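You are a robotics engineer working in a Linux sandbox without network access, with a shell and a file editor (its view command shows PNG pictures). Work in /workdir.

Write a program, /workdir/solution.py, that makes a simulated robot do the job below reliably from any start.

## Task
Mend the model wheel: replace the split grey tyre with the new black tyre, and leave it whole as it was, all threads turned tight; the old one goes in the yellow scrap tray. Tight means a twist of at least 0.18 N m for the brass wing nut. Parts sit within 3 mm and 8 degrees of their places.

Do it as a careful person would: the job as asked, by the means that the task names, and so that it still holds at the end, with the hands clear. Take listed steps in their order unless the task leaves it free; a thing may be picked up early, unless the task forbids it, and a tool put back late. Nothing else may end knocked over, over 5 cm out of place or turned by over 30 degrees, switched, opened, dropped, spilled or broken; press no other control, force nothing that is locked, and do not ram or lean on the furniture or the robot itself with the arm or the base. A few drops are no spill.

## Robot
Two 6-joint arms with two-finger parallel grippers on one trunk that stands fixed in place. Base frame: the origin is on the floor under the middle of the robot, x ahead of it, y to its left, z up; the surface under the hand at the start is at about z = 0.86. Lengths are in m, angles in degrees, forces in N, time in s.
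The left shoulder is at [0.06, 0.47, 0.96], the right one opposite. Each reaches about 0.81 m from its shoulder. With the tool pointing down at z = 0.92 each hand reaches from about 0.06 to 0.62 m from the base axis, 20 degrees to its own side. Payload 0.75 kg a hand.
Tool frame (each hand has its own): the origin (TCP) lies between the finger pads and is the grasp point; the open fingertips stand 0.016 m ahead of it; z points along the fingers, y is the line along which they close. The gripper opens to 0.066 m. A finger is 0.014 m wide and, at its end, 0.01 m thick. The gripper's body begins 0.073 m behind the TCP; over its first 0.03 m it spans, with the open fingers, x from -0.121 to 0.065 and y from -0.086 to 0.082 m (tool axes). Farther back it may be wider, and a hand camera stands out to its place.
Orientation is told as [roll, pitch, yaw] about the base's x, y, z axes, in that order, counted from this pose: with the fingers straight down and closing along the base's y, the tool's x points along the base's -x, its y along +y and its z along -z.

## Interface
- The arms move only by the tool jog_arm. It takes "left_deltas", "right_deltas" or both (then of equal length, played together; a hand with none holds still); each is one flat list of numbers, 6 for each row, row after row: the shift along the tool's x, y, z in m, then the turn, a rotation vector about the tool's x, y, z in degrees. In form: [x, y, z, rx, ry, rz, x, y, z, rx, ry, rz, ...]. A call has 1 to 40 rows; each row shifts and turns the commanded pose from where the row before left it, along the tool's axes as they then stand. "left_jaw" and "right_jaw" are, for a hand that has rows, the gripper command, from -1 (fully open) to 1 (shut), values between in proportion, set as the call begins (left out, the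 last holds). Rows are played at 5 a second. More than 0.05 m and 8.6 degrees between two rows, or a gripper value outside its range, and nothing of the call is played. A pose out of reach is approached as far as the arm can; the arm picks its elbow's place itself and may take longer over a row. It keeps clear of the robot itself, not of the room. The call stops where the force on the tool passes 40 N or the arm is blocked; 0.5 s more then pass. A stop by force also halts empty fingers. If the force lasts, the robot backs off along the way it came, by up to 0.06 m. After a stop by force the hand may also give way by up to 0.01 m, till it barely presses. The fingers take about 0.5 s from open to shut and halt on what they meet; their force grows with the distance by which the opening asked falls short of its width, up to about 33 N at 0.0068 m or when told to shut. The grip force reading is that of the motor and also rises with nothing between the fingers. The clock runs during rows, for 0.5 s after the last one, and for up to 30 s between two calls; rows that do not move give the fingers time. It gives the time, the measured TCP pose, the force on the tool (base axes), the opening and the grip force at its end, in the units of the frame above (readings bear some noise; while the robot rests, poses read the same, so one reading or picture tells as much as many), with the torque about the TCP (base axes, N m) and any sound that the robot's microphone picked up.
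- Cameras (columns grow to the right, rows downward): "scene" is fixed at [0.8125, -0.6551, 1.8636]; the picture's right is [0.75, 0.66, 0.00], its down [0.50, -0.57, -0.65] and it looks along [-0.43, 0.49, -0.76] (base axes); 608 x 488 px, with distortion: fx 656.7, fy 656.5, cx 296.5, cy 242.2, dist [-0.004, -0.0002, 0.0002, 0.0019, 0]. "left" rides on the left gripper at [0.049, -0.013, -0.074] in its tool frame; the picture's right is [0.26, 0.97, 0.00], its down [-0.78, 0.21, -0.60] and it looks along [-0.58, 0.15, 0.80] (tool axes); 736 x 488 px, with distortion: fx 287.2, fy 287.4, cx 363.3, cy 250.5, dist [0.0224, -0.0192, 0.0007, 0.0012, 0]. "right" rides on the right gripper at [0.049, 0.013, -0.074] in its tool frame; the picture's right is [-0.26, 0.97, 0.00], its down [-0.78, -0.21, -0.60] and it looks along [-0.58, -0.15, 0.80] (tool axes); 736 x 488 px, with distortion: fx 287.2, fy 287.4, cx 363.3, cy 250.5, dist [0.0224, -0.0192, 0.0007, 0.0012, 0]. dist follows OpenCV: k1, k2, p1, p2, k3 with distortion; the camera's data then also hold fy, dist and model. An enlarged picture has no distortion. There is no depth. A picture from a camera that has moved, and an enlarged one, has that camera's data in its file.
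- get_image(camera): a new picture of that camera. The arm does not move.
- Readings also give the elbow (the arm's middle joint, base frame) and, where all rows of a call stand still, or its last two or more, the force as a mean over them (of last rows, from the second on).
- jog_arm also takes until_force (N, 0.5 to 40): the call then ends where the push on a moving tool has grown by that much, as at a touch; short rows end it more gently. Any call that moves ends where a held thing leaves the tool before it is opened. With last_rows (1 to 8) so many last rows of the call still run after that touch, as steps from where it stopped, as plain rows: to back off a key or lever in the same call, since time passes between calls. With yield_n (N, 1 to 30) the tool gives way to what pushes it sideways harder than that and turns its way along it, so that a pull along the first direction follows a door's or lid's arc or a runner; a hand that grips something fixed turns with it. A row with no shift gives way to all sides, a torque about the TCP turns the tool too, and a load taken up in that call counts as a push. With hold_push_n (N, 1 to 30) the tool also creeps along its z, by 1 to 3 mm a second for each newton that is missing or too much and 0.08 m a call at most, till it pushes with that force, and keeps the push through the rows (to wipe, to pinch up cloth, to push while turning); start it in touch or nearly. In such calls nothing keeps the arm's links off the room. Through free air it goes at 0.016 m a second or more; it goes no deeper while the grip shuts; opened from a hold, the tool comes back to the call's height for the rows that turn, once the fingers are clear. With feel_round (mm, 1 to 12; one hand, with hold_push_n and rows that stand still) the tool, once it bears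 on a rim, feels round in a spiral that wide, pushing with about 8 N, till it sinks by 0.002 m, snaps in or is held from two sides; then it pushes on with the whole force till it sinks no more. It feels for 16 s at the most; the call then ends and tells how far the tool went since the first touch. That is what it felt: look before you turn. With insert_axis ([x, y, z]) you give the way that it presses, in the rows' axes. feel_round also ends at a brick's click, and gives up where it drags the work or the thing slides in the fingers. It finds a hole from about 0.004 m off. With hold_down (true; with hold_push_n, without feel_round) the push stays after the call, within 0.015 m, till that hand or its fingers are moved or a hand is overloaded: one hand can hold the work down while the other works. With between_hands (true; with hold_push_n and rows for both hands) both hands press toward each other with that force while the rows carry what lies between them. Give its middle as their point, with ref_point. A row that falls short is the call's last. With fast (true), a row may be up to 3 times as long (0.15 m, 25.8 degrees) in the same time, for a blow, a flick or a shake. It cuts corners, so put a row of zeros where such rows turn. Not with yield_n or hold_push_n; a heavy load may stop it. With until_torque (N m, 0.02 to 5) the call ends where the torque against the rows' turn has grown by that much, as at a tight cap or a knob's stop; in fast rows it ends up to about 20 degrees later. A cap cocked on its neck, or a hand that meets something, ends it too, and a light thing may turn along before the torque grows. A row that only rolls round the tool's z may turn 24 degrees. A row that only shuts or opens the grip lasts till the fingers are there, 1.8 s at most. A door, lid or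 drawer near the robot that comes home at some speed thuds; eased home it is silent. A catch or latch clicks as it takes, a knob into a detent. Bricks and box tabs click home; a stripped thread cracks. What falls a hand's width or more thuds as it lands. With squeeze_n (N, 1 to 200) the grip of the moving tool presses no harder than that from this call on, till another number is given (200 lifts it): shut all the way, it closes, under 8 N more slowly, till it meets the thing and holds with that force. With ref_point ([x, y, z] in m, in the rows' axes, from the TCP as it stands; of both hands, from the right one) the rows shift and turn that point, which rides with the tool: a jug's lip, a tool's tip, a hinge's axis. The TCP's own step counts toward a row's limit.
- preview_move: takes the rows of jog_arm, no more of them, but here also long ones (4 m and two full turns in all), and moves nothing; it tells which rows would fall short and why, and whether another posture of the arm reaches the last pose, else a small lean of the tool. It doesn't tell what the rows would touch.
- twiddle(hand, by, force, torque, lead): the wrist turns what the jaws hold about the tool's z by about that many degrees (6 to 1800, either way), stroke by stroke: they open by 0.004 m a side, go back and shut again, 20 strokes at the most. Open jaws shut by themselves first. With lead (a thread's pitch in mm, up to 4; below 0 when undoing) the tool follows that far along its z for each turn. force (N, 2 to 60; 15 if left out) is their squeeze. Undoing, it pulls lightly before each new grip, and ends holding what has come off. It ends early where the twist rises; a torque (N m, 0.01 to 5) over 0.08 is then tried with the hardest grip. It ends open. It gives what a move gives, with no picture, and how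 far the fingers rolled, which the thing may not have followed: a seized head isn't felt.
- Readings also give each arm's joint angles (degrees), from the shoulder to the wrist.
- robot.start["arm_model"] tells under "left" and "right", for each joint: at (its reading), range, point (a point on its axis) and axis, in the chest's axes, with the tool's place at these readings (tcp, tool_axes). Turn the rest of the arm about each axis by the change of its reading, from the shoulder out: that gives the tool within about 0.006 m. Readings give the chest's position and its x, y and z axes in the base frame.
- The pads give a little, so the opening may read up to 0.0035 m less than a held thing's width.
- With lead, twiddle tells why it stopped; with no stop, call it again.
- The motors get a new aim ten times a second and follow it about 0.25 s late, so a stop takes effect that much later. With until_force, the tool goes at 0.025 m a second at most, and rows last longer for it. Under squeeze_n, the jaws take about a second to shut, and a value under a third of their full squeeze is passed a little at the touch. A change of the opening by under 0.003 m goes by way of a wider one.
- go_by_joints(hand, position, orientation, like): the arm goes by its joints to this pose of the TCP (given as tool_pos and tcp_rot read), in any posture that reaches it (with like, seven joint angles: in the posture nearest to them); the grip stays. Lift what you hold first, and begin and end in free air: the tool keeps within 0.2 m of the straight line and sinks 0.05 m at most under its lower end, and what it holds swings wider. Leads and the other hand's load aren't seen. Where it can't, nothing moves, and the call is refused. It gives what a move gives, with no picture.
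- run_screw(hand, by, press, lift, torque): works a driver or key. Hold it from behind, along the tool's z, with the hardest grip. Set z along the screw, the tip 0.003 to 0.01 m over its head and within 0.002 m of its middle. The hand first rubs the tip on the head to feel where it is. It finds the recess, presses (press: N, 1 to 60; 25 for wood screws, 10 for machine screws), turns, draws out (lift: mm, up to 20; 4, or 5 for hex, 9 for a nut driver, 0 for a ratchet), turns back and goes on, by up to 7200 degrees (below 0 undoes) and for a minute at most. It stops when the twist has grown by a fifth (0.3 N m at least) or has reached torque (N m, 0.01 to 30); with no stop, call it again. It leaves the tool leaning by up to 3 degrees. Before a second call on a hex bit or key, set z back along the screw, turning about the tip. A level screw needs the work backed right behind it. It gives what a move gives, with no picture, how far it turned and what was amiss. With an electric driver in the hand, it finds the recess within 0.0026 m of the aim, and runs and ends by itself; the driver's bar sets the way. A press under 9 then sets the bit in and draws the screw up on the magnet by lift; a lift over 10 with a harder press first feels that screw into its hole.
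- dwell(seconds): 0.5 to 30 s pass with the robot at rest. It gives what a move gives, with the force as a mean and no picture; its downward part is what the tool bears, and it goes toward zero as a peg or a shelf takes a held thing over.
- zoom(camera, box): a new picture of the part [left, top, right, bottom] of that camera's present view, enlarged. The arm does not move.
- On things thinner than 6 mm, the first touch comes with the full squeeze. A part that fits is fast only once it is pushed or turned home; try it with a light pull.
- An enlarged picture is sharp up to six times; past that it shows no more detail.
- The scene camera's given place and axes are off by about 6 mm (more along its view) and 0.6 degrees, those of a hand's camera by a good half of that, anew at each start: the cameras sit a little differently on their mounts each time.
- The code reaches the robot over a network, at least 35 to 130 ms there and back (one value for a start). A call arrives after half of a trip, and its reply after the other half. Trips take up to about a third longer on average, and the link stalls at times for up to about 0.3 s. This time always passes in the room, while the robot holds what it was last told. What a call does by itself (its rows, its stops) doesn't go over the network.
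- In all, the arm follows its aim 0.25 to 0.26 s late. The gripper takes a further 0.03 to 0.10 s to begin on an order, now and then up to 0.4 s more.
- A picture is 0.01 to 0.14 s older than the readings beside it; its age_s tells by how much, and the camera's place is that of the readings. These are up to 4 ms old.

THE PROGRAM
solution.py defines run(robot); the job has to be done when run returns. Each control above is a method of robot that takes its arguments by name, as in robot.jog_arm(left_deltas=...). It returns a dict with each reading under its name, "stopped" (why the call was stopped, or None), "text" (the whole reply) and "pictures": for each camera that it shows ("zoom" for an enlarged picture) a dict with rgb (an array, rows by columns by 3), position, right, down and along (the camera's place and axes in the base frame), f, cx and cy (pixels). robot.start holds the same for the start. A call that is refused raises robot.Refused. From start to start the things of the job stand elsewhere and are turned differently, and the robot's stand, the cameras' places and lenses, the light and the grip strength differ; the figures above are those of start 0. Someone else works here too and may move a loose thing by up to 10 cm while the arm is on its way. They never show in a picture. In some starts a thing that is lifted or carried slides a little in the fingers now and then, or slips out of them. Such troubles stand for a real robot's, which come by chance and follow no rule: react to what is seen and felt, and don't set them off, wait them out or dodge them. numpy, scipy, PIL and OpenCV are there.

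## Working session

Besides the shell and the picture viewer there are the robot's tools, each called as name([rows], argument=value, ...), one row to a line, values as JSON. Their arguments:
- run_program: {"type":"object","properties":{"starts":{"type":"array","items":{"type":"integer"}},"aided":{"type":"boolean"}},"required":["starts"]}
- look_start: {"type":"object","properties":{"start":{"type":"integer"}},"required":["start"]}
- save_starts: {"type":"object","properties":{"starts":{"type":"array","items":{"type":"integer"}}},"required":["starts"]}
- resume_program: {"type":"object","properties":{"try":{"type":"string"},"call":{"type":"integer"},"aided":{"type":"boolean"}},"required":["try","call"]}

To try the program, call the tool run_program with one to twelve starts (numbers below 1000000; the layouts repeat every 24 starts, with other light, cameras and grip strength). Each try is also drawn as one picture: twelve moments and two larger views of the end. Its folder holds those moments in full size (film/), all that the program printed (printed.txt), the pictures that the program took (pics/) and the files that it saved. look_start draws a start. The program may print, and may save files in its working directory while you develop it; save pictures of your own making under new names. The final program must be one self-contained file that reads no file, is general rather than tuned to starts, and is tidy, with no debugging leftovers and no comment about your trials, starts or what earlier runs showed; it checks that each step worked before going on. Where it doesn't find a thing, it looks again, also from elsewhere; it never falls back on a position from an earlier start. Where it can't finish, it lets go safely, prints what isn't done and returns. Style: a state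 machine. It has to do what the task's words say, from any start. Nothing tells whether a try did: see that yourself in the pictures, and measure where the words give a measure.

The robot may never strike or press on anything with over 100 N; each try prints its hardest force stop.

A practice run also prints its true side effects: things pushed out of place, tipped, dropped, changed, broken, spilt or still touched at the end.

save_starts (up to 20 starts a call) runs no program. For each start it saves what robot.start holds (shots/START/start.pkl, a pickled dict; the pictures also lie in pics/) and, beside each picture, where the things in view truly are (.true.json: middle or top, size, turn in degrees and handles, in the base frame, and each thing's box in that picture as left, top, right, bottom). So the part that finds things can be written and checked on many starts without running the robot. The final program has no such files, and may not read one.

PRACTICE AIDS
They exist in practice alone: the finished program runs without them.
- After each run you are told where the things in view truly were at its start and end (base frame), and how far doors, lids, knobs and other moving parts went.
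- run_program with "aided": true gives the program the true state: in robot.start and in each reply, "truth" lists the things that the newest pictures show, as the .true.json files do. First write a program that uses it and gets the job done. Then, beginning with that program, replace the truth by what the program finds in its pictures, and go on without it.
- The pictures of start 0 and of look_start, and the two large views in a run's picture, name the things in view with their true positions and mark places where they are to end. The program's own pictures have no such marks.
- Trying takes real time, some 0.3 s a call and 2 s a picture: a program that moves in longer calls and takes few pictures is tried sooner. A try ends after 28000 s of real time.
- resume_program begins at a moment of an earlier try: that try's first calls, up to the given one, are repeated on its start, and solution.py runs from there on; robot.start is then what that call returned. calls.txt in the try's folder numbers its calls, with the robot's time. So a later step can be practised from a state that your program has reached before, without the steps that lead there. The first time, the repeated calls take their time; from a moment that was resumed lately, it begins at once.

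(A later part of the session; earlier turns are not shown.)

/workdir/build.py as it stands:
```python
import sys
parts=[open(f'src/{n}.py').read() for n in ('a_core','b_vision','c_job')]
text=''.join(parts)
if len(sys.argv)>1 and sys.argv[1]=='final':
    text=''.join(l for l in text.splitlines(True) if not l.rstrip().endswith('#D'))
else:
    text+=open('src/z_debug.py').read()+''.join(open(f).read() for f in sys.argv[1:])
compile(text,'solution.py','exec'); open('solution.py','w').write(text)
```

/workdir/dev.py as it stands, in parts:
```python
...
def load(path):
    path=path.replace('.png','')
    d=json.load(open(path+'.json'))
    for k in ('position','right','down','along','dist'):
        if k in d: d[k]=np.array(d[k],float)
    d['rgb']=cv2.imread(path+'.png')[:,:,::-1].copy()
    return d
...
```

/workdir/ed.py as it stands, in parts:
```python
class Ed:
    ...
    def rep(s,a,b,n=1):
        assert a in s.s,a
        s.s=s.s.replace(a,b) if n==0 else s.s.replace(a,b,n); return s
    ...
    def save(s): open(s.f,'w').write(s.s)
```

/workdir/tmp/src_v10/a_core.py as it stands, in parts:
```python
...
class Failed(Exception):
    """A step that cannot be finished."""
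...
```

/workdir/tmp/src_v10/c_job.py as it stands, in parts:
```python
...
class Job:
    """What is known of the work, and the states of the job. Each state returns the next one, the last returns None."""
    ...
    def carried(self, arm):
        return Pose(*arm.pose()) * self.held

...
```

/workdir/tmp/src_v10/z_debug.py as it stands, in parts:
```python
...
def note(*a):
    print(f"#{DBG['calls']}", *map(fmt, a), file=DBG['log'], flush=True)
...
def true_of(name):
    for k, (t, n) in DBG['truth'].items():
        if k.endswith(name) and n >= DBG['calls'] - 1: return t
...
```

```bash
cd /workdir && sed -n 765,904p solution.py; sed -n 922,1282p solution.py
```

```text
def solid(points):
    """The planes that bound these points and all that is under them."""
    return ConvexHull(np.vstack([points, points * [1, 1, 0] + 0.8 * UP])).equations


class Part:
    """A loose thing. The fingers open to `opening` for it and close on `width`, at `handle` over its foot.

    Its foot meets the axle at the height `entry` and is home at `seat`; `lies` are the other ways in which it can rest.
    `tint` is the colour that tells it from a part of the same shape.
    """

    def __init__(self, name, shape, width, opening, handle, entry, seat, lies, tint=None):
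        self.name, self.shape, self.width, self.opening, self.tint = name, shape, width, opening, tint
        self.handle, self.entry, self.seat = handle, entry, seat
        self.lies = [turn([np.radians(tilt), 0, 0]) @ spin(roll) for tilt, roll in lies]
        self.height = 2 * shape.middle[2]
        self.radius = np.hypot(*shape.points[:, :2].T).max()
        self.pose, self.last_place, self.doubt = None, None, 0.0

    def lowest(self, pose):
        return pose.carry(self.shape.points)[:, 2].min()

    def rests(self, place, levels, awkward=False):
        """The poses in which it may lie at a place."""
        ways = [spin(yaw) for yaw in range(0, self.shape.symmetry or 1, 10)]
        ways += [spin(yaw) @ lie for lie in self.lies * awkward for yaw in range(0, 360, 15)]
        return [Pose(at(place - axes @ self.shape.middle, level - self.lowest(Pose(np.zeros(3), axes))), axes)
                for axes in ways for level in levels]

    def near(self, pose):
        """The poses to try round one in which it should be."""
        yaws = range(-30, 31, 10) if self.shape.symmetry else [0]
        return [Pose(pose.place + rise * UP, spin(yaw) @ pose.axes) for yaw in yaws for rise in (0, -0.003, 0.003)]

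    def square_grasps(self):
        """The ways to close the fingers on its handle, each with the angle at which it would then sit askew."""
        pose = self.pose
        if self.shape is NUT and 45 < pose.tilt < 150:
            yield from self.wing_tip_grasps()
            return
        if self.shape is NUT:
            yaws = pose.yaw + np.array([0, 180])
        else:
            yaws = bearing(pose.axes[:, 2]) + np.array([0, 180]) if 8 < pose.tilt < 172 else range(0, 360, 15)
        handle = pose.carry(UP * (self.handle if pose.tilt < 90 else self.height - self.handle))
        for yaw, lean in product(yaws, LEANS):
            axes = pointing_down(yaw, lean)
            place = over_floor(handle - 0.010 * axes[:, 2], axes, max(TABLE, self.lowest(pose)) + 0.0015)
            yield Grasp(place, axes, self.opening, self.width), angle_between(pose.axes[:, 2], -axes[:, 2]) + 0.2 * abs(lean)

    def wing_tip_grasps(self):
        """A wing nut on its side is taken by its wing tips, with the finger at the lower wing sliding on the table."""
        pose = self.pose
        wings = pose.axes[:, 0]
        for yaw in pose.yaw + np.array([-90, 90]):
            axes = turn(0.2 * wings[2] * np.cross(wings, UP)) @ pointing_down(yaw)
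            place = over_floor(at(pose.carry(0.0135 * UP), TABLE), axes, max(TABLE, self.lowest(pose)))
            yield Grasp(place, axes, 0.046, 0.033, True), 30 * (axes[:, 0] @ pose.axes[:, 2] > 0)

    def loose_grasps(self):
        """Any ways to close the fingers on it; they only serve to move it into the open."""
        middle, points = self.pose.carry(self.shape.middle), self.pose.carry(self.shape.points)
        low, high = max(TABLE, points[:, 2].min()), points[:, 2].max()
        for yaw, lean, floor in product(range(0, 360, 15), LEANS, [low] + [PLATE] * bool(low < PLATE < high - 0.004)):
            axes = pointing_down(yaw, lean)
            span = 2 * np.abs((points - middle) @ axes[:, 1]).max()
            if span < 0.061:
                place = over_floor(middle - 0.010 * axes[:, 2], axes, floor + 0.0015)
                yield Grasp(place, axes, min(0.066, span + 0.012), None), 0.3 * abs(lean) + 2000 * (floor - low)


class Job:
    """What is known of the work, and the states of the job. Each state returns the next one, the last returns None."""
    TRAVEL = 0.985
    CLEAR = 0.948
    TIGHT = 0.33
    BLOCKED = 1000

    def __init__(self, robot):
        self.link = Link(robot)
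        self.arms = [Arm(self.link, side, robot.start) for side in ('left', 'right')]
        first = robot.start['pictures']['scene']
        self.scene_size, self.scene_white = np.array(first['rgb'].shape[1::-1]), white_of(first['rgb'])
        self.scene_place = np.array(first['position'])
        propped = [(tilt, 0) for tilt in (12, 24, 40, 56, 72, 90)]
        fallen = [(22, 0), (22, 90), (65, 0), (90, 19), (90, -19), (108, 0), (128, 0), (180, 0)]
        self.nut = Part('wing nut', NUT, 0.014, 0.045, 0.009, STUD, 0.926, fallen)
        self.ring = Part('bead ring', RING, 0.042, 0.051, 0.0075, STUD, 0.918, propped)
        self.old_tyre = Part('grey tyre', TYRE, 0.058, 0.066, 0.012, 0.918, 0.894, propped, 'grey')
        self.new_tyre = Part('black tyre', TYRE, 0.058, 0.066, 0.012, 0.918, 0.894, propped, 'black')
        self.rim = Part('rim', RIM, 0.030, 0.050, 0.021, 0.897, 0.890, propped + [(105, 0)])
        self.parts = self.nut, self.ring, self.old_tyre, self.new_tyre, self.rim
        self.main = self.busy = self.axle = self.stand = self.tray = self.chart = self.overview = None
        self.part = self.held = self.width = None
        self.calibrated, self.binned, self.refitted, self.tight = [], False, False, False

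    # Seeing

    def scene(self, point=None, radius=None):
        """A picture from the fixed camera: all of its view, or the ball round a point."""
        size = self.scene_size
        half, middle = size / 2, size / 2
        if point is not None:
            half = half * np.clip(2 * radius * self.overview.scale(point) / size[1], 1 / 6, 1)
            middle = np.clip(self.overview.project(point), half, size - half)
        box = [int(round(v)) for v in np.r_[middle - half, middle + half]]
        view = View(self.link.call('zoom', camera='scene', box=box)['pictures']['zoom'], self.scene_white)
        if point is None:
            self.overview = view
        return view

    def look_at(self, arm, point, radius):
        """A picture of the ball round a point, from this hand or, with none, from the fixed camera."""
        return arm.look(arm.box_round(ball(point, radius))) if arm else self.scene(point, radius)

    def close_up(self, arm, part, pose, margin):
        return self.look_at(arm, pose.carry(part.shape.middle), part.shape.radius + margin)

    def outlooks(self):
        """Wide pictures of the table, each with the hand that took it: from the fixed camera, then from either hand high up."""
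        self.withdraw()
        yield None, self.scene()
        for arm, ahead in product(self.arms, (0.33, 0.45)):
            self.travel(arm, np.array([ahead, 0.13 * arm.outward, 1.10]), pointing_down(0))
            yield arm, arm.look()

    def sight_wheel(self):
        """The pose of the wheel's stand, found by the red ring on top. A doubtful sighting leads to other viewpoints."""
        stand, best = None, 0.25
        for eye, view in self.outlooks():
            for place, _ in Chart([0.45, 0.0], 0.4).patches(view, 'red', 0.924, 0.021, 3):
                guesses = [Pose(at(place, TABLE), spin(yaw)) for yaw in range(0, 90, 5)]
                wheel, mark = match([self.look_at(eye, place - 0.03 * UP, 0.065)], WHEEL, guesses, 0.012, [3, 3, 3, 1, 1, 5])
                if mark > best:
                    stand, best = Pose(at(wheel.carry(0.06 * UP), TABLE), spin(wheel.yaw)), mark
                if best > 0.55:
                    return stand
        if stand is None:
            raise Mishap('the wheel is not to be found')
    def in_tray(self, place, reach=0.06):
        return self.tray is not None and np.abs(self.tray.inverse().carry(place)[:2]).max() < reach

    def leads(self, part, afar):
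        """Where a lost part may be: the camera that shows it, the place and the levels. Goes on to other viewpoints."""
        floors = [TABLE, TABLE + 0.006]

        def patches(view):
            marked = self.chart.patches(view, part.shape.colour, TABLE + part.height / 2, part.radius / 2 + part.width / 4, 8)
            places = [place for place, mark in marked if mark > 0.12]
            return sorted(places, key=lambda place: part is self.nut and self.in_tray(place, 0.075))[:4]

        def from_above(place):
            arm = min(self.calibrated or self.arms, key=lambda arm: apart(place, arm.shoulder))
            place_of_hand = at(place - 0.02 * along(arm.azimuth(place)), 1.02)
            if arm.swing_for(place_of_hand, FINGERS_DOWN) < 30:
                self.travel(arm, place_of_hand)
                yield arm, place, floors

        def from_over_the_axle(roll):
            yaw = self.main.azimuth(self.axle) + roll
            self.travel(self.main, at(self.axle - 0.02 * along(yaw), 1.0), pointing_down(yaw))
            yield self.main, self.axle, np.arange(min(part.seat, 0.918), part.entry + 0.003, 0.004)
            yield from ((self.main, place, floors) for place in patches(self.main.look()))

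        def from_afar():
            for eye, view in self.outlooks():
                yield from ((eye, place, floors) for place in patches(view))

        if afar:
            if self.binned:
                yield None, self.tray.place, [TABLE + 0.004]
            yield from from_afar()
        elif part.last_place is not None and apart(part.last_place, self.axle) > 0.04:
            yield from from_above(part.last_place)
        yield from from_over_the_axle(0)
        self.withdraw()
        places = patches(self.scene())
        yield from ((None, place, floors) for place in places)
        for place in places:
            yield from from_above(place)
        for roll in (120, -120):
            yield from from_over_the_axle(roll)
        for corner in product((-0.025, 0.025), (-0.025, 0.025), [0]) if self.tray else []:
            yield from from_above(self.tray.carry(corner))
        if not afar:
            yield from from_afar()

    def trust(self, view, part, pose):
        """What a match is worth: the tyres differ only in tint, and the yellow tray's edges mimic the brass nut."""
        if part.tint:
            others = [tyre.pose for tyre in (self.old_tyre, self.new_tyre) if tyre is not part and tyre.pose]
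            if any(np.linalg.norm(pose.place - other.place) < 0.015 for other in others):
                return 0.0
            return tinted(view, part.shape, pose, part.tint) if pose.tilt < 20 else 1.0
        return 0.7 if part is self.nut and self.in_tray(pose.place, 0.075) else 1.0

    def search(self, view, part, place, levels):
        """The likeliest pose of a part that lies in any way near a place, and its mark."""
        pose, mark = match([view], part.shape, part.rests(place, levels, True), 0.025, [3, 3, 3, 4, 4, 8], keep=8)
        return pose, mark * self.trust(view, part, pose)

    def locate(self, part, afar=False):
        """The pose of a part. If that isn't known, it is looked for: first where it last was, or first from afar."""
        self.part, found, best = part, part.pose, 0.3
        for eye, place, levels in self.leads(part, afar) if found is None else []:
            pose, mark = self.search(self.close_up(eye, part, Pose(at(place, np.mean(levels))), 0.03), part, place, levels)
            if mark > best:
                sink = 0.0 if eye else part.lowest(pose) - TABLE - 0.004 * self.in_tray(pose.place)
                found, best = Pose(pose.place - sink * UP, pose.axes), mark
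            if best > 0.38 + part.doubt:
                break
        if found is None:
            raise Mishap(f'the {part.name} is not to be found')
        part.pose = found
        return found

    def see_tray(self, views):
        tray, mark = self.chart.square(views, 'yellow', TABLE + 0.018, 0.12)
        self.tray = tray if mark > 0.25 else None
        return self.tray is not None

    def find_tray(self):
        if not any(self.see_tray([view]) for _, view in self.outlooks()):
            raise Mishap('the scrap tray is not to be found')

    def on_axle(self, part):
        pose = self.locate(part)
        return apart(pose.place, self.axle) < 0.04 and part.lowest(pose) > 0.88

    def seated(self, part):
        pose = self.locate(part)
        return apart(pose.place, self.axle) < 0.004 and abs(pose.place[2] - part.seat) < 0.003 and pose.tilt < 5

    def check_grip(self, arm):
        if not -0.006 < arm.now().gap - self.width < 0.002:
            raise Mishap(f'the {self.part.name} is not well in the hand')

    def in_hand(self, arm):
        """See how the part sits in the fingers; the angle between its axis and theirs."""
        self.check_grip(arm)
        view = self.close_up(arm, self.part, Pose(*arm.pose()) * self.held, 0.008)
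        yaws = range(-30, 31, 15) if self.part.shape.symmetry else [0]
        guesses = [view.tool * Pose([0, 0, dz], turn([0, np.radians(pitch), 0]) @ spin(yaw)) * self.held
                   for dz, pitch, yaw in product((0, -0.003, 0.003, 0.006), (0, -8, 8, -16, 16), yaws)]
        pose, mark = match([view], self.part.shape, guesses, 0.008, [3, 1, 3, 3, 6, 10], view.tool.axes)
        if mark < 0.25:
            raise Mishap(f'the {self.part.name} is not seen in the hand')
        self.held = view.tool.inverse() * pose
        return angle_between(self.held.axes[:, 2], -UP)

    def survey(self, part):
        """Chart the bare table anew, and tell the solids that are known to stand round about; this part is left out."""
        ignore = None if self.held else (part.pose.carry(part.shape.middle), part.radius + 0.008)
        self.chart.find_room([self.scene(), self.busy.look()], ignore)
        square = np.array(list(product((-1, 1), (-1, 1), [0])))
        things = [self.stand.carry(square * half + (top - TABLE) * UP) for half, top in ((0.036, PLATE), (0.009, 0.897))]
        things += [other.pose.carry(other.shape.points[::3]) for other in self.parts if other.pose and other is not part]
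        if self.tray:
            wall = square * [0.002, 0.06, 0] + [0.059, 0, 0.024]
            things += [self.tray.carry(wall @ spin(side).T) for side in range(0, 360, 90)]
        support = TABLE if self.held else part.lowest(part.pose) + 0.004
        return [solid(points) for points in things if points[:, 2].max() > support]

    # Moving

    @staticmethod
    def rise(arm, height):
        for _ in range(4):
            place, axes = arm.pose()
            if place[2] > height - 0.006:
                break
            arm.move(*arm.reachable(at(place, height + 0.004), axes), step=0.02)

    def park(self, arm):
        """Rest the hand by its shoulder, swung outward as far as it takes to hide none of the work from the fixed camera."""
        def hidden(yaw):
            rays = arm.shoulder + PARKED_ARM @ spin(yaw).T - self.scene_place
            x, y, _ = (self.scene_place + rays * (TABLE - self.scene_place[2]) / np.minimum(rays[:, 2:], -0.01)).T
            return np.sum((x > 0.25) & (x < 0.62) & (np.abs(y) < 0.36))

        yaw = min(arm.outward * np.array([-10, 15, 40, 60]), key=hidden)
        self.rise(arm, 1.04)
        arm.move(at(arm.shoulder + 0.245 * along(yaw), 1.10), pointing_down(yaw))

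    def withdraw(self):
        if self.busy:
            self.park(self.busy)

    def travel(self, arm, place, axes=None):
        """Go to a pose by way of a height that clears the wheel, with the other arm out of the way."""
        if self.busy is not arm:
            self.withdraw()
        self.busy = arm
        axes = pointing_down(arm.azimuth(place)) if axes is None else axes
        here, here_axes = arm.pose()
        if apart(here, place) > 0.02 or angle_between(axes[:, 1], here_axes[:, 1]) > 20:
            self.rise(arm, self.TRAVEL)
            arm.move(*arm.reachable(at(place, max(place[2], self.TRAVEL + 0.004)), axes), step=0.025)
        arm.move(*arm.reachable(place, axes), step=0.02)

    def clear_over(self, top, height, by_wheel):
        """The place this high over a thing's top; it clears the tray, and next to the wheel it is no lower than the given level."""
        return at(top, max(top[2] + height, 0.92 * self.in_tray(top, 0.1), by_wheel * (apart(top, self.axle) < 0.1)))

    def calibrate(self, arm, shape, pose, coarse=None):
        """Learn how far the hand and its camera are from where they are read, by rolling the hand over a part."""
        coarse, coarse_pose = coarse or (shape, pose)
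        top = pose.carry(2 * shape.middle)
        hover, views, hits, box = self.clear_over(top, 0.045, 0.975), [], [], None
        arm.error = np.zeros(15)
        self.travel(arm, hover + 0.035 * UP)
        for roll in (0, 90, -90, -165):
            for _ in range(2):
                arm.move(*arm.reachable(hover, pointing_down(arm.azimuth(hover) + roll)))
            if box is None:
                tips = Pose(*arm.pose()).carry([[0.01, side * 0.04, 0.016] for side in (-1, 1)])
                box = arm.box_round(np.vstack([ball(top - 0.02 * UP, 0.055), tips]))
            view = arm.look(box)
            guesses = [Pose(coarse_pose.place + rise * UP, coarse_pose.axes) for rise in np.arange(-3, 4) * 0.004]
            seen, mark = match([view], coarse, guesses, 0.035, [4, 4, 8, 5, 5, 0.1])
            if mark > 0.25:
                views.append(view)
                hits.append(edges_near(view, coarse, seen, 0.0005))
                adjust(arm, views, hits, coarse_pose)
        tips = find_tips(views) if len(views) > 2 else None
        if tips is not None:
            adjust(arm, views, hits, coarse_pose, tips)
            for reach in (0.002, 0.001, 0.0005):
                adjust(arm, views, [edges_near(view, shape, pose, reach) for view in views], pose, tips)
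        if tips is None or likeness(views, shape, pose) < 0.3:
            arm.error = np.zeros(15)
            raise Mishap('the hand cannot be set true')
        self.calibrated.append(arm)

    # Handling

    def awkwardness(self, arm, place, axes, gaps, solids):
        """What speaks against this pose of the hand, in degrees of lean.

        That is crowded fingers, a strained wrist, and a gripper that hangs far out over other things, which may be tall.
        """
        body = place + GRIPPER_BODY @ axes.T
        overhang = (np.hypot(*(body - self.axle)[:, :2].T) * (self.chart.room_at(body) < 0.01)).max()
        points = np.vstack([fingers(place, axes, gap) for gap in gaps] + [body])
        points = points[points[:, 2] < 0.955]
        clear = min([(points @ planes[:, :3].T + planes[:, 3]).max(axis=1).min() for planes in solids], default=1.0)
        room = (self.chart.room_at(points) + 10 * np.maximum(points[:, 2] - 0.885, 0)).min()
        roll, bend = abs(wrap(yaw_of(axes) - arm.azimuth(place))), arm.bend(place, axes)
        return (self.BLOCKED * np.sum(clear < np.array([0.001, -0.004])) + 3000 * max(0, 0.008 - clear) + 2000 * max(0, 0.012 - room)
                + 300 * np.clip(overhang - 0.25, 0, 0.05) + roll / 20 + 100 * (roll > 160) + 3 * max(0, 25 - bend, bend - 110))

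    def best_grasp(self, part, solids, costs, like=None):
        """The arm and the grasp that take this part best; costs holds the arms to choose from, with what speaks against each."""
        for grasps, limit in ((part.square_grasps, self.BLOCKED), (part.loose_grasps, 2 * self.BLOCKED)):
            options = [(cost + costs[arm] + (0 if like is None else 20 * np.linalg.norm(rotvec_of(grasp.axes @ like.T)))
                        + self.awkwardness(arm, grasp.place, grasp.axes, (grasp.opening, grasp.width or part.width), solids), arm, grasp)
                       for grasp, cost in grasps() for arm in costs
                       if clears_table(grasp.place, grasp.axes) and arm.slack(*arm.above(grasp.place, grasp.axes, 0.03)) > -0.003]
            cost, arm, grasp = min(options, key=lambda option: option[0], default=(limit, None, None))
            if cost < limit:
                return arm, grasp
        raise Mishap(f'no hand can get at the {part.name}')

    def set_true(self, arm, near):
        """Calibrate the second arm on a round part that lies flat, as near to this place as may be."""
        flat = [part for part in (self.ring, self.old_tyre, self.new_tyre)
                if part.pose and part.pose.tilt < 8 and (part is self.ring or not self.on_axle(part))]
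        if not flat:
            raise Mishap('there is nothing to set the hand true by')
        self.part = min(flat, key=lambda part: apart(part.pose.place, near) + apart(part.pose.place, arm.shoulder))
        self.calibrate(arm, self.part.shape, self.part.pose)

    def go_over(self, arm, part, grasp, facing=False):
        """Hover over a grasp, clear of the part, or so that the fingers face it; tells how high."""
        height = self.clear_over(at(grasp.place, part.pose.carry(part.shape.points)[:, 2].max()), 0.030, 0.955)[2] - grasp.place[2]
        back = 0.6 * facing * height * at(grasp.axes[:, 2], 0.0)
        self.travel(arm, *arm.above(grasp.place - back, grasp.axes, height))
        return height

    def take(self, part, takers):
        """Go over a part, look at it, close the fingers on it and lift it clear; the arm, and whether its grasp is square."""
        arms = [self.main] if self.on_axle(part) else self.arms
        solids = self.survey(part)
        arm, grasp = self.best_grasp(part, solids, {arm: 0 if arm in takers else 30 if arm in self.calibrated else 55 for arm in arms})
        if arm not in self.calibrated:
            self.set_true(arm, grasp.place)
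        arm.open_to(0.066, 1)
        for _ in range(3):
            self.go_over(arm, part, grasp, facing=True)
            self.spot(arm, part, 0.02)
            before, grasp = grasp, self.best_grasp(part, solids, {arm: 0}, grasp.axes)[1]
            if angle_between(before.axes[:, 2], grasp.axes[:, 2]) < 10:
                break
        height = self.go_over(arm, part, grasp)
        arm.open_to(grasp.opening, 1)
        arm.approach(grasp.place, grasp.axes, height)
        if arm.creep(grasp.place + 0.003 * UP * grasp.on_table, slack=0.002) > 0.004:
            raise Mishap(f'the fingers do not get down to the {part.name}')
        arm.centre(grasp.place, 0.0008)
        if grasp.on_table:
            arm.creep(grasp.place - 0.008 * UP, slack=0.0015, step=0.002, ease=0)
        if grasp.width is None:
            part.pose = Pose(at(part.pose.carry(part.shape.middle), part.lowest(part.pose)))
        self.shut(arm, part, grasp.width)
        self.lift(arm)
        return arm, grasp.width is not None

    def shut(self, arm, part, width):
        arm.open_to(0, 5)
        self.part, self.width = part, width or arm.now().gap
        self.check_grip(arm)
        self.held, arm.least_gap = Pose(*arm.pose()).inverse() * part.pose, arm.now().gap - 0.004

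    def carried(self, arm):
        return Pose(*arm.pose()) * self.held

    def lift(self, arm):
        """Raise the held part: straight up the axle, or first out from under the wheel."""
        pose, (place, axes) = self.carried(arm), arm.pose()
        middle = pose.carry(self.part.shape.middle)
        overhung = self.part.radius + 0.034 - apart(middle, self.axle)
        if apart(pose.place, self.axle) < 0.015:
            arm.creep(at(pose.place, max(STUD + 0.003, pose.place[2] + 0.002)), self.held.place, ease=0)
        elif overhung > 0 and self.part.lowest(pose) < 0.88:
            arm.move(*arm.reachable(place + (overhung + 0.003) * along(bearing(middle - self.axle)) + 0.012 * UP, axes), step=0.008)
        self.rise(arm, arm.pose()[0][2] + 0.02)
        self.check_grip(arm)

    def standing(self, place, yaw, lean=90):
        """The tool's pose that stands the held part at a place, as upright as this much lean allows."""
        axes = pointing_down(yaw)
        righted = rotvec_of(righting(axes @ self.held.axes[:, 2]))
        axes = turn(righted * min(1.0, np.radians(lean) / (np.linalg.norm(righted) + 1e-9))) @ axes
        return place - axes @ self.held.place, axes

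    def best_setting(self, arm, place, yaws, solids):
        """The yaw and the pose in reach at which the held part, or else a fingertip, best meets the level of this place."""
        gaps, options = (self.width, max(self.part.opening, self.width + 0.008)), []
        for yaw, lean in product(yaws, np.arange(min(52, angle_between(self.held.axes[:, 2], -UP)), -4, -4).clip(0)):
            tool_place, axes = arm.reachable(*self.standing(place, yaw, lean))
            pose = Pose(tool_place, axes) * self.held
            low = min(self.part.lowest(pose), fingers(tool_place, axes, self.width)[:, 2].min())
            tool_place = tool_place + place - at(pose.carry(self.part.shape.middle), low)
            crowding = self.awkwardness(arm, tool_place, axes, gaps, solids) if solids else abs(yaw - arm.azimuth(place))
            options.append((crowding + pose.tilt + self.BLOCKED * (not clears_table(tool_place, axes)), yaw, tool_place, axes))
        return min(options, key=lambda option: option[0])[1:]

    def let_go(self, arm):
        part = self.part
        part.pose, self.held = self.carried(arm), None
        arm.open_to(max(part.opening, self.width + 0.008), 4)
        self.rise(arm, arm.pose()[0][2] + part.height + 0.016)

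    def roll_upright(self, arm, tool_place):
        """Press the held part on the table and draw the hand along, so that it rolls toward upright in the slackened fingers."""
        arm.creep(tool_place - 0.008 * UP, slack=0.004, step=0.002, ease=0)
        way, radius = -along(bearing(self.carried(arm).axes[:, 2])), self.part.radius
        for shift, squeeze in ((0.006 * way, 200), (0.55 * radius * way, 7), (radius * (0.5 * way - 0.15 * UP), 7)):
            place, axes = arm.pose()
            arm.move(place + shift, axes, step=0.002, jaw=1, squeeze_n=squeeze)

    def put_down(self, arm, place, solids=None, look=True):
        """Set the held part down at a place and see how it came to rest; with no look, it has to be looked for again."""
        part = self.part
        yaw, tool_place, axes = self.best_setting(arm, place, arm.azimuth(place) + np.arange(-150, 151, 15), solids)
        self.travel(arm, *arm.above(tool_place, axes, 0.035))
        if look:
            self.in_hand(arm)
            _, tool_place, axes = self.best_setting(arm, place, [yaw], solids)
        arm.approach(tool_place, axes, 0.018)
        askew = look and self.carried(arm).tilt > 30
        if askew:
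            self.roll_upright(arm, tool_place)
        else:
            arm.creep(tool_place - 0.002 * UP, slack=0.004)
        self.let_go(arm)
        level, part.last_place = look and not askew, place
        part.pose = Pose(at(part.pose.place, place[2]), righting(part.pose.axes[:, 2]) @ part.pose.axes) if level else None
        if level:
            self.spot(arm, part)

    def spare_place(self, arms):
        """The best place for the held part: on bare table, near the wheel, far from the edge and within reach of these arms."""
        chart, radius = self.chart, self.part.radius
        slack = np.min([arm.slack(chart.level(TABLE + 0.05), FINGERS_DOWN) + 0.03 * (arm is not self.main) for arm in arms], axis=0)
        gaps = [chart.away_from(other.pose.carry(other.shape.middle)) - other.radius
                for other in self.parts if other.pose and other is not self.part]
        room, away = np.min([chart.room, chart.inland] + gaps, axis=0), chart.away_from(self.axle)
        worth = (4 * np.minimum(room - radius, 0.035) - (room < radius + 0.005) + np.minimum(chart.inland, 0.1)
                 + np.minimum(slack, 0.05) + 2 * np.minimum(slack, 0)
                 - 0.5 * away - 4 * np.maximum(0.105 - away, 0) - 2 * np.maximum(away - 0.18, 0))
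        cell = np.unravel_index(worth.argmax(), worth.shape)
        return at(chart.places[cell], TABLE)

    def set_aside(self, arm, taker, look=True):
        """Put the held part on the table, where the taker can get it too."""
        self.rise(arm, self.TRAVEL)
        solids = self.survey(self.part)
        self.put_down(arm, self.spare_place((arm, taker)), solids, look)
```

```bash
cd /workdir && grep -n "def undo_nut" -A36 src/c_job.py && grep -n "^def run" -A30 src/c_job.py | grep "#D"; cat src/x_slip.py | head -30; cat ed.py; cat lg.sh; python3 - <<'E'
import glob,os,cv2,numpy as np,json
run='053_start130'
L=sorted(int(os.path.basename(f).split('_')[0]) for f in glob.glob(f'/workdir/runs/{run}/pics/*zoom.json'))
C=[int(l.split()[0]) for l in open(f'/workdir/runs/{run}/calls.txt') if l.split()[-1]=='zoom']
m=dict(zip(C,L))
ims=[cv2.resize(cv2.imread(f'runs/{run}/pics/{m[c]:03d}_zoom.png'),(552,366)) for c in (129,142)]
for c in (27,53,72,82,92,103,114,120,129,142):
    j=json.load(open(f'runs/{run}/pics/{m[c]:03d}_zoom.json')); print(c,m[c],np.round(j['position'],4),round(j['f']),round(j['cx']),round(j['cy']))
cv2.imwrite('tmp/s.png',np.hstack(ims))
E
```

```text
655:    def undo_nut(self):
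656-        """Half turns, till the nut has climbed the thread and climbs no more; the wheel has to stay down as it is lifted."""
657-        arm, nut = self.main, self.nut
658-        if not self.on_stud():
659-            return self.remove_nut
660-        heights = [nut.pose.place[2]]
661-        while True:
662-            high = heights[-1] > nut.seat + 0.004
663-            self.grip_nut(1)
664-            ended = (arm.roll_to(110, 12, until_torque=0.25) if high else arm.roll_to(110))['stopped']
665-            level = len(heights) > 5 and sum(heights[-2:]) - sum(heights[-6:-4]) < 0.0024
666-            if high and (ended or level or self.carried(arm).place[2] > nut.entry):
667-                break
668-            heights.append(self.release_nut())
669-            if len(heights) > 30:
670-                raise Failed('the wing nut does not come loose')
671-        note('heights', np.array(heights) * 1000, ended)  #D
672-        foot = self.carried(arm).place
673-        arm.creep(foot + 0.003 * UP, self.held.place, ease=0)
674-        view = self.close_up(arm, self.ring, self.ring.pose, 0.008)
675-        ring, mark = match([view], RING, self.ring.near(self.ring.pose), 0.004, [2, 2, 3, 2, 2, 1])
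676-        if mark > 0.2 and ring.place[2] > self.ring.seat + 0.002:
677-            arm.creep(at(foot, heights[-1]), self.held.place)
678-            self.release_nut()
679-            return self.undo_nut
680-        self.lift(arm)
681-        self.set_aside(arm, arm)
682-        return self.remove_nut
683-
684-    def remove_nut(self):
685-        if not self.on_axle(self.nut):
686-            return self.start_nut if self.refitted else self.remove_ring
687-        self.take_off(self.nut)
688-        return self.remove_nut
689-
690-    def remove_ring(self):
691-        if not self.on_axle(self.ring):
835-            enter(job, state)  #D
839-            note('MISHAP', mishap)  #D
842-            note(traceback.format_exc())  #D


_jog = Arm.jog
def _slipping(self, rows, jaw=None, **o):
    j = DBG['job']
    if 'rng' not in DBG:
        DBG['rng'] = np.random.default_rng(int(abs(self.link.robot.start['left_tool_pos'][0] * 1e7))); DBG['plan'] = {}
    names = [f.name for f in traceback.extract_stack()]
    reply = _jog(self, rows, jaw, **o)
    if j and j.held and 'creep' in names and ('lift' in names or 'put_on' in names) and 'recover' not in names and j.part is not j.nut:
        key = j.part.name, 'put_on' in names
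        z = DBG['plan'].setdefault(key, DBG['rng'].uniform(0.936 - 0.012, 0.936) if j.part is j.ring else DBG['rng'].uniform(0.912, 0.934))
        foot = j.carried(self).place[2]
        if z and (foot < z if key[1] else foot > z):
            DBG['plan'][key] = None
            note('FORCED SLIP', *key, rel(j.carried(self).place))
            _jog(self, STILL * 3, jaw=-1); _jog(self, STILL * 3, jaw=1)
    return reply
Arm.jog = _slipping
class Ed:
    def __init__(s,f): s.f='/workdir/src/'+f+'.py'; s.s=open(s.f).read()
    def rep(s,a,b,n=1):
        assert a in s.s,a
        s.s=s.s.replace(a,b) if n==0 else s.s.replace(a,b,n); return s
    def between(s,a,b,new):
        i=s.s.index(a); j=s.s.index(b,i+1) if b else len(s.s); s.s=s.s[:i]+new+s.s[j:]; return s
    def save(s): open(s.f,'w').write(s.s)
#!/bin/bash
# summary of a run's log without the jog lines
grep -v "  [a-z_<>]*/" runs/$1/log.txt | cut -c1-${2:-170}
27 32 [0.4275 0.0157 1.054 ] 1217 403 585
53 63 [ 0.3962 -0.0072  1.0167] 965 368 360
72 86 [ 0.3955 -0.0072  1.019 ] 952 378 342
82 98 [ 0.3943 -0.0088  1.0175] 952 381 319
92 110 [ 0.3963 -0.007   1.0178] 933 369 336
103 123 [ 0.3937 -0.0081  1.0197] 959 388 325
114 136 [ 0.3952 -0.0075  1.0212] 959 384 341
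120 143 [ 0.3958 -0.0074  1.0194] 933 377 329
129 154 [ 0.3947 -0.0078  1.019 ] 940 381 318
142 168 [ 0.3944 -0.0081  1.0238] 987 386 433
```

View /workdir/tmp/s.png

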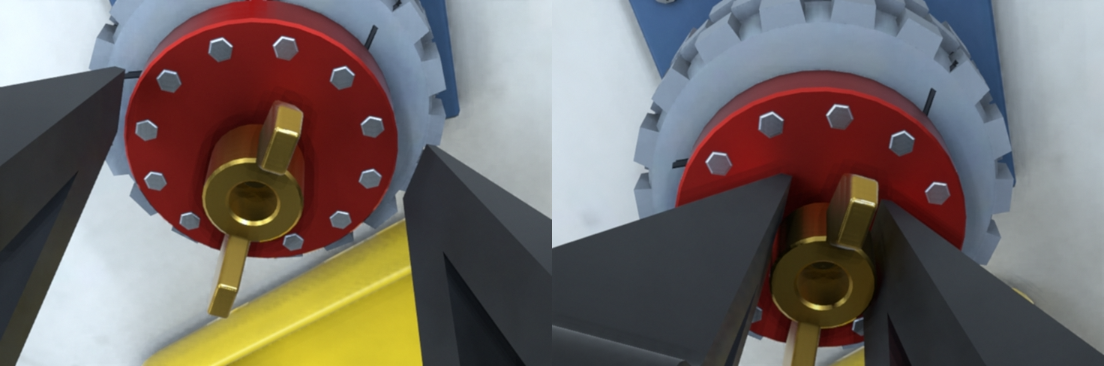

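```bash
cd /workdir && grep -h -A12 " heights " runs/04[0-6]*/log.txt runs/03[5-9]*/log.txt 2>/dev/null | grep "heights\|SEE.*undo_nut" | cut -c1-200 | tail -50; cat > src/x_nut.py <<'E'


def _stop(self):
    raise Failed('harness stop')
Job.set_aside = lambda self, *a, **k: _stop(self)
Job.recover = lambda self: None
Job.withdraw = lambda self: None
E
python3 - <<'E'
from ed import Ed
e=Ed('c_job')
e.rep("""            if high and (ended or level or""","""            note('stroke', high, ended, level, self.carried(arm).place[2] * 1000, true_of('brass wing nut'))  #D
            if high and (ended or level or""")
e.save()
E
python3 build.py src/x_nut.py
```

```text
#168 SEE27 undo_nut red bead ring [  0.3  -0.6 918. ] tilt 3.1 yaw 0 m=0.39 
#639 heights [930.5 930.4 929.8 929.  929.  928.  927.8 927.7 926.7 926.5 925.5]
#157 heights [925.3 925.9 926.6 927.2 928.  928.6 928.7 929.2 929.9 930.4 931.  931.5 932.1 932.4] None
#165 SEE25 undo_nut red bead ring [  0.8  -0.5 918.5] tilt 2.3 yaw -0 m=0.35 
#676 heights [931.  930.8 931.  930.3 929.7 929.2 928.9 928.4 927.4 927.3 926.7 926.6]
#182 heights [923.4 926.2 926.6 927.1 927.4 928.  928.9 929.2 929.5 930.3 930.3 931.1 931.7 931.7 931.8 931.6] None
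#191 SEE27 undo_nut red bead ring [  0.3   0.3 918.8] tilt 0.6 yaw 0 m=0.32 
#722 heights [930.7 930.1 929.5 928.8 928.6 928.  927.6 926.9 926.3 925.5 924.4]
#188 heights [924.  927.  927.1 928.2 928.4 928.6 929.2 929.7 930.2 930.5 931.2 931.6 932.5 932.4 932.9] None
#197 SEE26 undo_nut red bead ring [  0.2  -0.1 918.8] tilt 2.6 yaw 0 m=0.38 
#673 heights [931.3 930.8 930.1 929.8 929.1 928.9 928.2 927.9 927.  926.8 926. ]
#154 heights [924.2 926.1 926.5 927.2 927.5 928.1 928.7 929.2 929.7 930.4 930.7 931.2 931.7 932.2 931.8 931.8] None
#161 SEE27 undo_nut red bead ring [  0.1   0.3 918.4] tilt 2.3 yaw 0 m=0.34 
#593 heights [930.6 930.2 929.3 929.  928.5 927.8 927.4 926.7 926.  925.7 924.9]
#149 heights [923.5 926.1 926.8 927.2 927.8 928.1 928.8 929.4 929.8 930.6 930.5 931.3 931.8 931.6 931.8] None
#156 SEE26 undo_nut red bead ring [  0.1   0.3 918.7] tilt 2.3 yaw 0 m=0.31 
#614 heights [930.5 930.2 929.6 928.8 928.2 927.6 927.2 926.9 925.7 925.4 924.5]
#130 heights [925.8 925.7 926.3 927.  927.3 928.  928.4 929.  929.2 929.9 930.4 930.8 931.5 931.9] None
#139 SEE25 undo_nut red bead ring [ -0.1  -0.5 917.7] tilt 0.5 yaw 0 m=0.37 
#738 heights [930.6 930.1 929.7 929.  928.8 928.  927.6 926.9 926.6 926.2 926.5]
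#156 heights [924.2 926.9 928.  928.5 929.2 929.6 930.  930.2 930.8 931.1 931.5 932.1 933. ] None
#164 SEE24 undo_nut red bead ring [  0.6   0.9 918.6] tilt 2.9 yaw 0 m=0.40 
#754 heights [931.3 930.5 929.7 930.  928.9 928.5 927.8 927.1 926.2 927.2 924.9]
#193 heights [923.9 926.5 927.3 927.7 928.4 928.7 929.2 929.6 930.  930.9 931.1 931.7 932.2 932.3 932.3 932.1] None
#200 SEE27 undo_nut red bead ring [ -0.1  -0.8 918.2] tilt 0.2 yaw 0 m=0.40 
#767 heights [930.6 930.1 929.7 929.4 928.8 928.2 927.8 927.1 926.5 926.1 924.6]
#155 heights [925.2 926.6 927.  927.4 927.8 928.3 929.2 929.  929.7 930.2 931.5 931.6 932.  932.4] None
#163 SEE25 undo_nut red bead ring [ -0.4  -0.2 918.2] tilt 3.4 yaw 0 m=0.37 
#696 heights [930.4 930.7 929.8 929.5 928.7 928.5 927.6 927.7 926.6 926.6 925.5]
#170 heights [924.8 926.3 927.  927.4 927.9 928.2 928.8 929.5 929.7 930.6 930.8 931.4 932.  932.  932.3 931.9] None
#179 SEE27 undo_nut red bead ring [ -0.4   0.3 918.5] tilt 2.3 yaw 0 m=0.35 | true [  0.    1.  918.1] tilt 0 yaw -54.0
#937 heights [930.6 930.1 929.4 929.1 928.5 927.9 927.5 927.  926.2 925.2 924.3]
#175 heights [925.9 926.2 926.8 927.3 927.2 928.  929.1 929.5 930.1 930.1 930.7 930.8 931.5 932.4 931.8 931.6] None
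#185 SEE27 undo_nut red bead ring [  0.1  -0.3 918.3] tilt 2.9 yaw 0 m=0.38 | true [  0.    0.  918.1] tilt 0 yaw -54.0
#954 heights [930.7 930.4 930.2 929.5 929.1 928.6 928.  927.3 927.1 926.8 926. ]
#145 heights [925.2 926.5 927.4 927.9 928.3 928.9 929.4 930.  930.4 930.9 931.3 931.6 932.4 932. ] None
#153 SEE25 undo_nut red bead ring [  0.3  -0.2 917.9] tilt 0.6 yaw 0 m=0.38 | true [  0.    0.  918.1] tilt 0 yaw -55.0
#162 heights [924.7 926.4 927.5 928.  928.4 928.8 929.4 929.8 930.2 930.9 931.2 932.  932.4 932.6 932.1 932.2] None
#171 SEE32 undo_nut red bead ring [  0.5   0.3 918.4] tilt 3.1 yaw 0 m=0.34 | true [  0.    0.  918.1] tilt 0 yaw -56.0
#867 heights [930.3 930.  929.5 929.1 928.5 928.  927.3 926.7 926.2 925.3 924.1]
#154 heights [923.8 925.7 926.7 926.9 927.5 928.3 928.7 929.2 929.7 930.6 930.9 931.2 931.6 931.8 932.1] None
#162 SEE26 undo_nut red bead ring [  0.6  -0.2 918.3] tilt 2.8 yaw 0 m=0.36 | true [  0.    0.  918.1] tilt 0 yaw -54.0
#180 heights [925.1 925.7 926.4 927.  927.3 927.9 928.4 928.9 929.7 930.  930.7 931.1 931.4 931.8] None
#190 SEE25 undo_nut red bead ring [  0.2  -0.6 918.2] tilt 3.1 yaw 0 m=0.38 | true [  0.   -1.  918.1] tilt 0 yaw -57.0
#166 heights [924.6 925.8 926.3 926.9 927.6 928.  928.5 928.9 929.5 930.1 930.6 931.  931.5 931.7 931.7 931.9] None
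#174 SEE27 undo_nut red bead ring [  0.   -0.4 918.2] tilt 2.7 yaw 0 m=0.34 | true [  0.    0.  918.1] tilt 0 yaw -56.0
#852 heights [930.5 929.9 929.2 929.  928.2 927.2 927.6 926.3 924.6 924.7 925.7]
#203 heights [924.  926.2 926.5 926.9 927.8 928.3 928.7 929.4 929.6 930.9 930.6 931.1 931.9] None
#212 SEE29 undo_nut red bead ring [  0.5  -0.2 918.3] tilt 2.4 yaw 0 m=0.35 | true [  0.    0.  918.1] tilt 0 yaw -56.0
#1005 heights [930.3 930.  929.3 928.9 928.2 927.7 927.1 927.  925.9 925.9 924.7]
```

run_program(starts=[130], aided=true)

```text
start 130: the program ran to its end; ended at 243 s after 177 calls; force stops 0; side effects: cw nut is still touched; picture: runs/054_start130/film.png
truly, at the start (base frame, m): new black tyre middle [0.336, -0.115, 0.872], turned -154.0 degrees; red bead ring middle [0.4, 0.03, 0.922], turned -90.0 degrees; brass wing nut middle [0.4, 0.03, 0.935], turned -90.0 degrees; split grey tyre middle [0.4, 0.03, 0.906], turned -90.0 degrees; yellow scrap tray top [0.403, 0.166, 0.864], turned -69.0 degrees; yellow scrap tray middle [0.403, 0.166, 0.872], turned -69.0 degrees; right catch of the spare battery middle [0.596, 0.05, 0.919], slid to -0.0 (shut 0.0, open 0.003); failed grey print with shifted layers middle [0.556, -0.069, 0.867], turned 164.0 degrees; battery charger plug middle [0.65, 0.248, 0.96], turned 0.0 degrees; spare drill battery middle [0.63, 0.05, 0.918], turned 0.0 degrees; battery charger cord middle [0.625, 0.19, 0.874]; battery charger middle [0.63, 0.03, 0.884], turned 0.0 degrees; left catch of the spare battery middle [0.664, 0.05, 0.919], slid to -0.0 (shut 0.0, open 0.003)
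truly, at the end (base frame, m): new black tyre middle [0.336, -0.115, 0.872], turned -154.0 degrees; red bead ring middle [0.4, 0.031, 0.922], turned -60.0 degrees; brass wing nut middle [0.396, 0.023, 0.969], turned -122.0 degrees; split grey tyre middle [0.4, 0.03, 0.906], turned -58.0 degrees; yellow scrap tray top [0.403, 0.166, 0.864], turned -69.0 degrees; silver wheel rim middle [0.4, 0.03, 0.911], turned -60.0 degrees; yellow scrap tray middle [0.403, 0.166, 0.872], turned -69.0 degrees; right catch of the spare battery middle [0.596, 0.05, 0.919], slid to -0.0 (shut 0.0, open 0.003); failed grey print with shifted layers middle [0.556, -0.069, 0.867], turned 164.0 degrees; spare drill battery middle [0.63, 0.05, 0.918], turned 0.0 degrees; battery charger middle [0.63, 0.03, 0.884], turned 0.0 degrees; left catch of the spare battery middle [0.664, 0.05, 0.919], slid to -0.0 (shut 0.0, open 0.003); battery charger cord middle [0.625, 0.19, 0.874]; battery charger plug middle [0.65, 0.248, 0.96], turned 0.0 degrees; wooden backing block middle [0.65, -0.19, 0.879], turned 94.0 degrees; white USB test lamp middle [0.597, -0.419, 0.864], turned 105.0 degrees
truly, parts that move: right catch of the spare battery slides from 0 (shut) to 3 (open) mm: -0 at the start, -0 to -0 on the way, -0 at the end; left catch of the spare battery slides from 0 (shut) to 3 (open) mm: -0 at the start, -0 to -0 on the way, -0 at the end
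Mishap: the wing nut is not on the stud
Mishap: the wing nut is not on the stud
Not done: "undo nut" and the steps after it; harness stop
```

```bash
cd /workdir && cp tmp/final_v10.py solution.py && R=$(ls -d runs/*start130 | tail -1) && grep "stroke\|heights\|SEE" $R/log.txt | cut -c1-190 | tail -26; grep -A14 " heights" $R/log.txt | cut -c1-210
```

```text
#61 SEE13 see_nut brass wing nut [  3.    3.9 926.5] tilt 7.6 yaw 62 m=0.69 | true [  0.    0.  926.6] tilt 0 yaw -118.0
#64 stroke False None False 927.8 {'name': 'brass wing nut', 'centre': [0.399, 0.027, 0.936], 'size': [0.034, 0.014, 0.017], 'yaw': 55.0, 'tilt': 4, 'foot_top_z': [0.927, 0.946]}
#67 SEE14 see_nut brass wing nut [  2.7   3.2 927.5] tilt 6.8 yaw 52 m=0.63 | true [  0.    0.  927.6] tilt 0 yaw 52.0
#76 stroke False None False 928.1 {'name': 'brass wing nut', 'centre': [0.4, 0.029, 0.937], 'size': [0.034, 0.014, 0.017], 'yaw': -142.0, 'tilt': 2, 'foot_top_z': [0.927, 0.946]}
#79 SEE15 see_nut brass wing nut [  3.    4.5 926.5] tilt 5.0 yaw 37 m=0.56 | true [  0.    0.  927.6] tilt 0 yaw -142.0
#88 stroke False None False 929.4 {'name': 'brass wing nut', 'centre': [0.398, 0.027, 0.938], 'size': [0.034, 0.014, 0.017], 'yaw': 36.0, 'tilt': 5, 'foot_top_z': [0.928, 0.948]}
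#91 SEE16 see_nut brass wing nut [  2.6   3.7 929. ] tilt 7.4 yaw 33 m=0.68 | true [  0.    0.  928.6] tilt 0 yaw 33.0
#100 stroke False None False 929.7 {'name': 'brass wing nut', 'centre': [0.399, 0.028, 0.938], 'size': [0.034, 0.014, 0.017], 'yaw': -123.0, 'tilt': 3, 'foot_top_z': [0.928, 0.947]}
#103 SEE17 see_nut brass wing nut [  2.7   3.4 928.9] tilt 6.0 yaw 54 m=0.57 | true [  0.    0.  928.6] tilt 0 yaw -125.0
#112 stroke False None False 930.7 {'name': 'brass wing nut', 'centre': [0.398, 0.027, 0.939], 'size': [0.034, 0.014, 0.017], 'yaw': 57.0, 'tilt': 5, 'foot_top_z': [0.929, 0.949]}
#115 SEE18 see_nut brass wing nut [  3.1   3.8 929.7] tilt 7.1 yaw 55 m=0.64 | true [  0.    0.  929.6] tilt 0 yaw 55.0
#120 stroke False None False 930.5 {'name': 'brass wing nut', 'centre': [0.4, 0.028, 0.939], 'size': [0.034, 0.014, 0.017], 'yaw': -125.0, 'tilt': 3, 'foot_top_z': [0.929, 0.948]}
#123 SEE19 see_nut brass wing nut [  2.9   4.1 930. ] tilt 6.3 yaw 54 m=0.59 | true [  0.    0.  929.6] tilt 0 yaw -126.0
#126 stroke False None False 931.1 {'name': 'brass wing nut', 'centre': [0.399, 0.027, 0.939], 'size': [0.034, 0.014, 0.017], 'yaw': 36.0, 'tilt': 4, 'foot_top_z': [0.93, 0.949]}
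#129 SEE20 see_nut brass wing nut [  2.8   4.  930.2] tilt 7.5 yaw 35 m=0.67 | true [  0.    0.  930.6] tilt 0 yaw 35.0
#132 stroke True None False 931.0 {'name': 'brass wing nut', 'centre': [0.399, 0.027, 0.94], 'size': [0.034, 0.014, 0.017], 'yaw': -123.0, 'tilt': 4, 'foot_top_z': [0.93, 0.949]}
#135 SEE21 see_nut brass wing nut [  2.7   3.9 930.9] tilt 6.3 yaw 54 m=0.60 | true [  0.    0.  930.6] tilt 0 yaw -126.0
#139 stroke True None False 932.1 {'name': 'brass wing nut', 'centre': [0.399, 0.028, 0.94], 'size': [0.034, 0.014, 0.017], 'yaw': 58.0, 'tilt': 3, 'foot_top_z': [0.931, 0.95]}
#142 SEE22 see_nut brass wing nut [  2.7   3.6 931. ] tilt 4.8 yaw 54 m=0.55 | true [  0.    0.  931.6] tilt 0 yaw 55.0
#145 stroke True None False 932.9 {'name': 'brass wing nut', 'centre': [0.397, 0.027, 0.941], 'size': [0.034, 0.014, 0.017], 'yaw': -123.0, 'tilt': 5, 'foot_top_z': [0.931, 0.951]}
#148 SEE23 see_nut brass wing nut [  2.7   4.1 930.8] tilt 6.2 yaw 53 m=0.60 | true [  0.    0.  931.6] tilt 0 yaw -126.0
#153 stroke True None False 931.4 {'name': 'brass wing nut', 'centre': [0.399, 0.027, 0.942], 'size': [0.034, 0.014, 0.017], 'yaw': 55.0, 'tilt': 6, 'foot_top_z': [0.931, 0.952]}
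#156 SEE24 see_nut brass wing nut [  3.    3.6 932.4] tilt 7.1 yaw 53 m=0.65 | true [  0.    0.  931.6] tilt 0 yaw 54.0
#162 stroke True None False 934.8 {'name': 'brass wing nut', 'centre': [0.398, 0.025, 0.942], 'size': [0.034, 0.014, 0.017], 'yaw': -123.0, 'tilt': 7, 'foot_top_z': [0.931, 0.953]}
#162 heights [929.7 930.3 930.9 931.1 930.8 932.5] None
#169 SEE25 undo_nut red bead ring [  1.1  -0.9 919.6] tilt 1.7 yaw -0 m=0.30 | true [  0.   -2.  919.1] tilt 5 yaw -59.0
#162 heights [929.7 930.3 930.9 931.1 930.8 932.5] None
#163   undo_nut/creep/nudge l foot=[  3.    0.8 934.9] lean=[-4.8 -0.5] roll=110 aim=[-0.5 -5.3  3.5] gap=12.9 F=[-7.8  0.7 -0.5] Tz=-0.02  
#164   undo_nut/creep/nudge l foot=[  3.2   0.6 935. ] lean=[-5.  -0.5] roll=110 aim=[-0.7 -5.3  6. ] gap=12.9 F=[8.6 2.  7. ] Tz=0.01  
#165   undo_nut/creep/nudge l foot=[  3.2   0.6 935. ] lean=[-5.  -0.5] roll=110 aim=[-0.8 -5.3  8.4] gap=12.9 F=[-1.8  1.6  0.2] Tz=-0.03  
#166   undo_nut/creep/nudge l foot=[  3.1   0.7 935.2] lean=[-5.  -0.5] roll=110 aim=[-0.7 -5.2 10.7] gap=12.9 F=[-4.9  0.1 -2.6] Tz=0.02  
#167   undo_nut/creep/nudge l foot=[  1.2  -1.9 938.8] lean=[-5.4 -0.2] roll=110 aim=[-1.6 -2.4  9.7] gap=12.9 F=[ 2.7  0.2 -0.9] Tz=0.0  
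#168   close_up/look_at/look l foot=[  1.1  -2.1 938.9] lean=[-5.4 -0.1] roll=110 aim=[-1.7 -2.2  9.6] gap=12.9 F=[ 3.7  0.2 -0.5] Tz=0.01  
#169 SEE25 undo_nut red bead ring [  1.1  -0.9 919.6] tilt 1.7 yaw -0 m=0.30 | true [  0.   -2.  919.1] tilt 5 yaw -59.0
#170   lift/creep/nudge l foot=[  1.1  -2.2 939.1] lean=[-5.5 -0.2] roll=110 aim=[-1.8 -2.2 11.9] gap=12.9 F=[ 3.7 -0.3 -1.9] Tz=0.03  
#171   lift/creep/nudge l foot=[  0.   -3.  937.9] lean=[-5.6 -0.2] roll=110 aim=[-1.8 -0.8 15.7] gap=12.9 F=[13.5  0.1  2. ] Tz=-0.02  
#172   lift/creep/nudge l foot=[ -0.3  -2.8 938.2] lean=[-5.5 -0.2] roll=110 aim=[-1.5  0.3 15.4] gap=12.9 F=[-0.7 -0.4 -3.3] Tz=0.0  
#173   lift/creep/nudge l foot=[ -0.3  -2.9 938.6] lean=[-5.6 -0.2] roll=110 aim=[-1.6  1.5 15. ] gap=12.9 F=[8.7 0.8 0.7] Tz=-0.01  
#174   lift/creep/nudge l foot=[ -0.2  -2.3 939.3] lean=[-5.6 -0.2] roll=110 aim=[-1.1  2.3 14.3] gap=12.9 F=[14.  -0.2  1.9] Tz=0.01  
#175   lift/creep/nudge l foot=[ -0.3  -1.6 940. ] lean=[-5.4 -0.1] roll=110 aim=[-0.1  2.7 16.1] gap=12.9 F=[-1.9 -0.4 -4.2] Tz=0.05  
#176   lift/creep/nudge l foot=[  1.5  -2.2 940.9] lean=[-6.  -0.2] roll=110 aim=[-0.7  2.2 15.4] gap=12.9 F=[11.1 -0.8  0.3] Tz=-0.04  
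```

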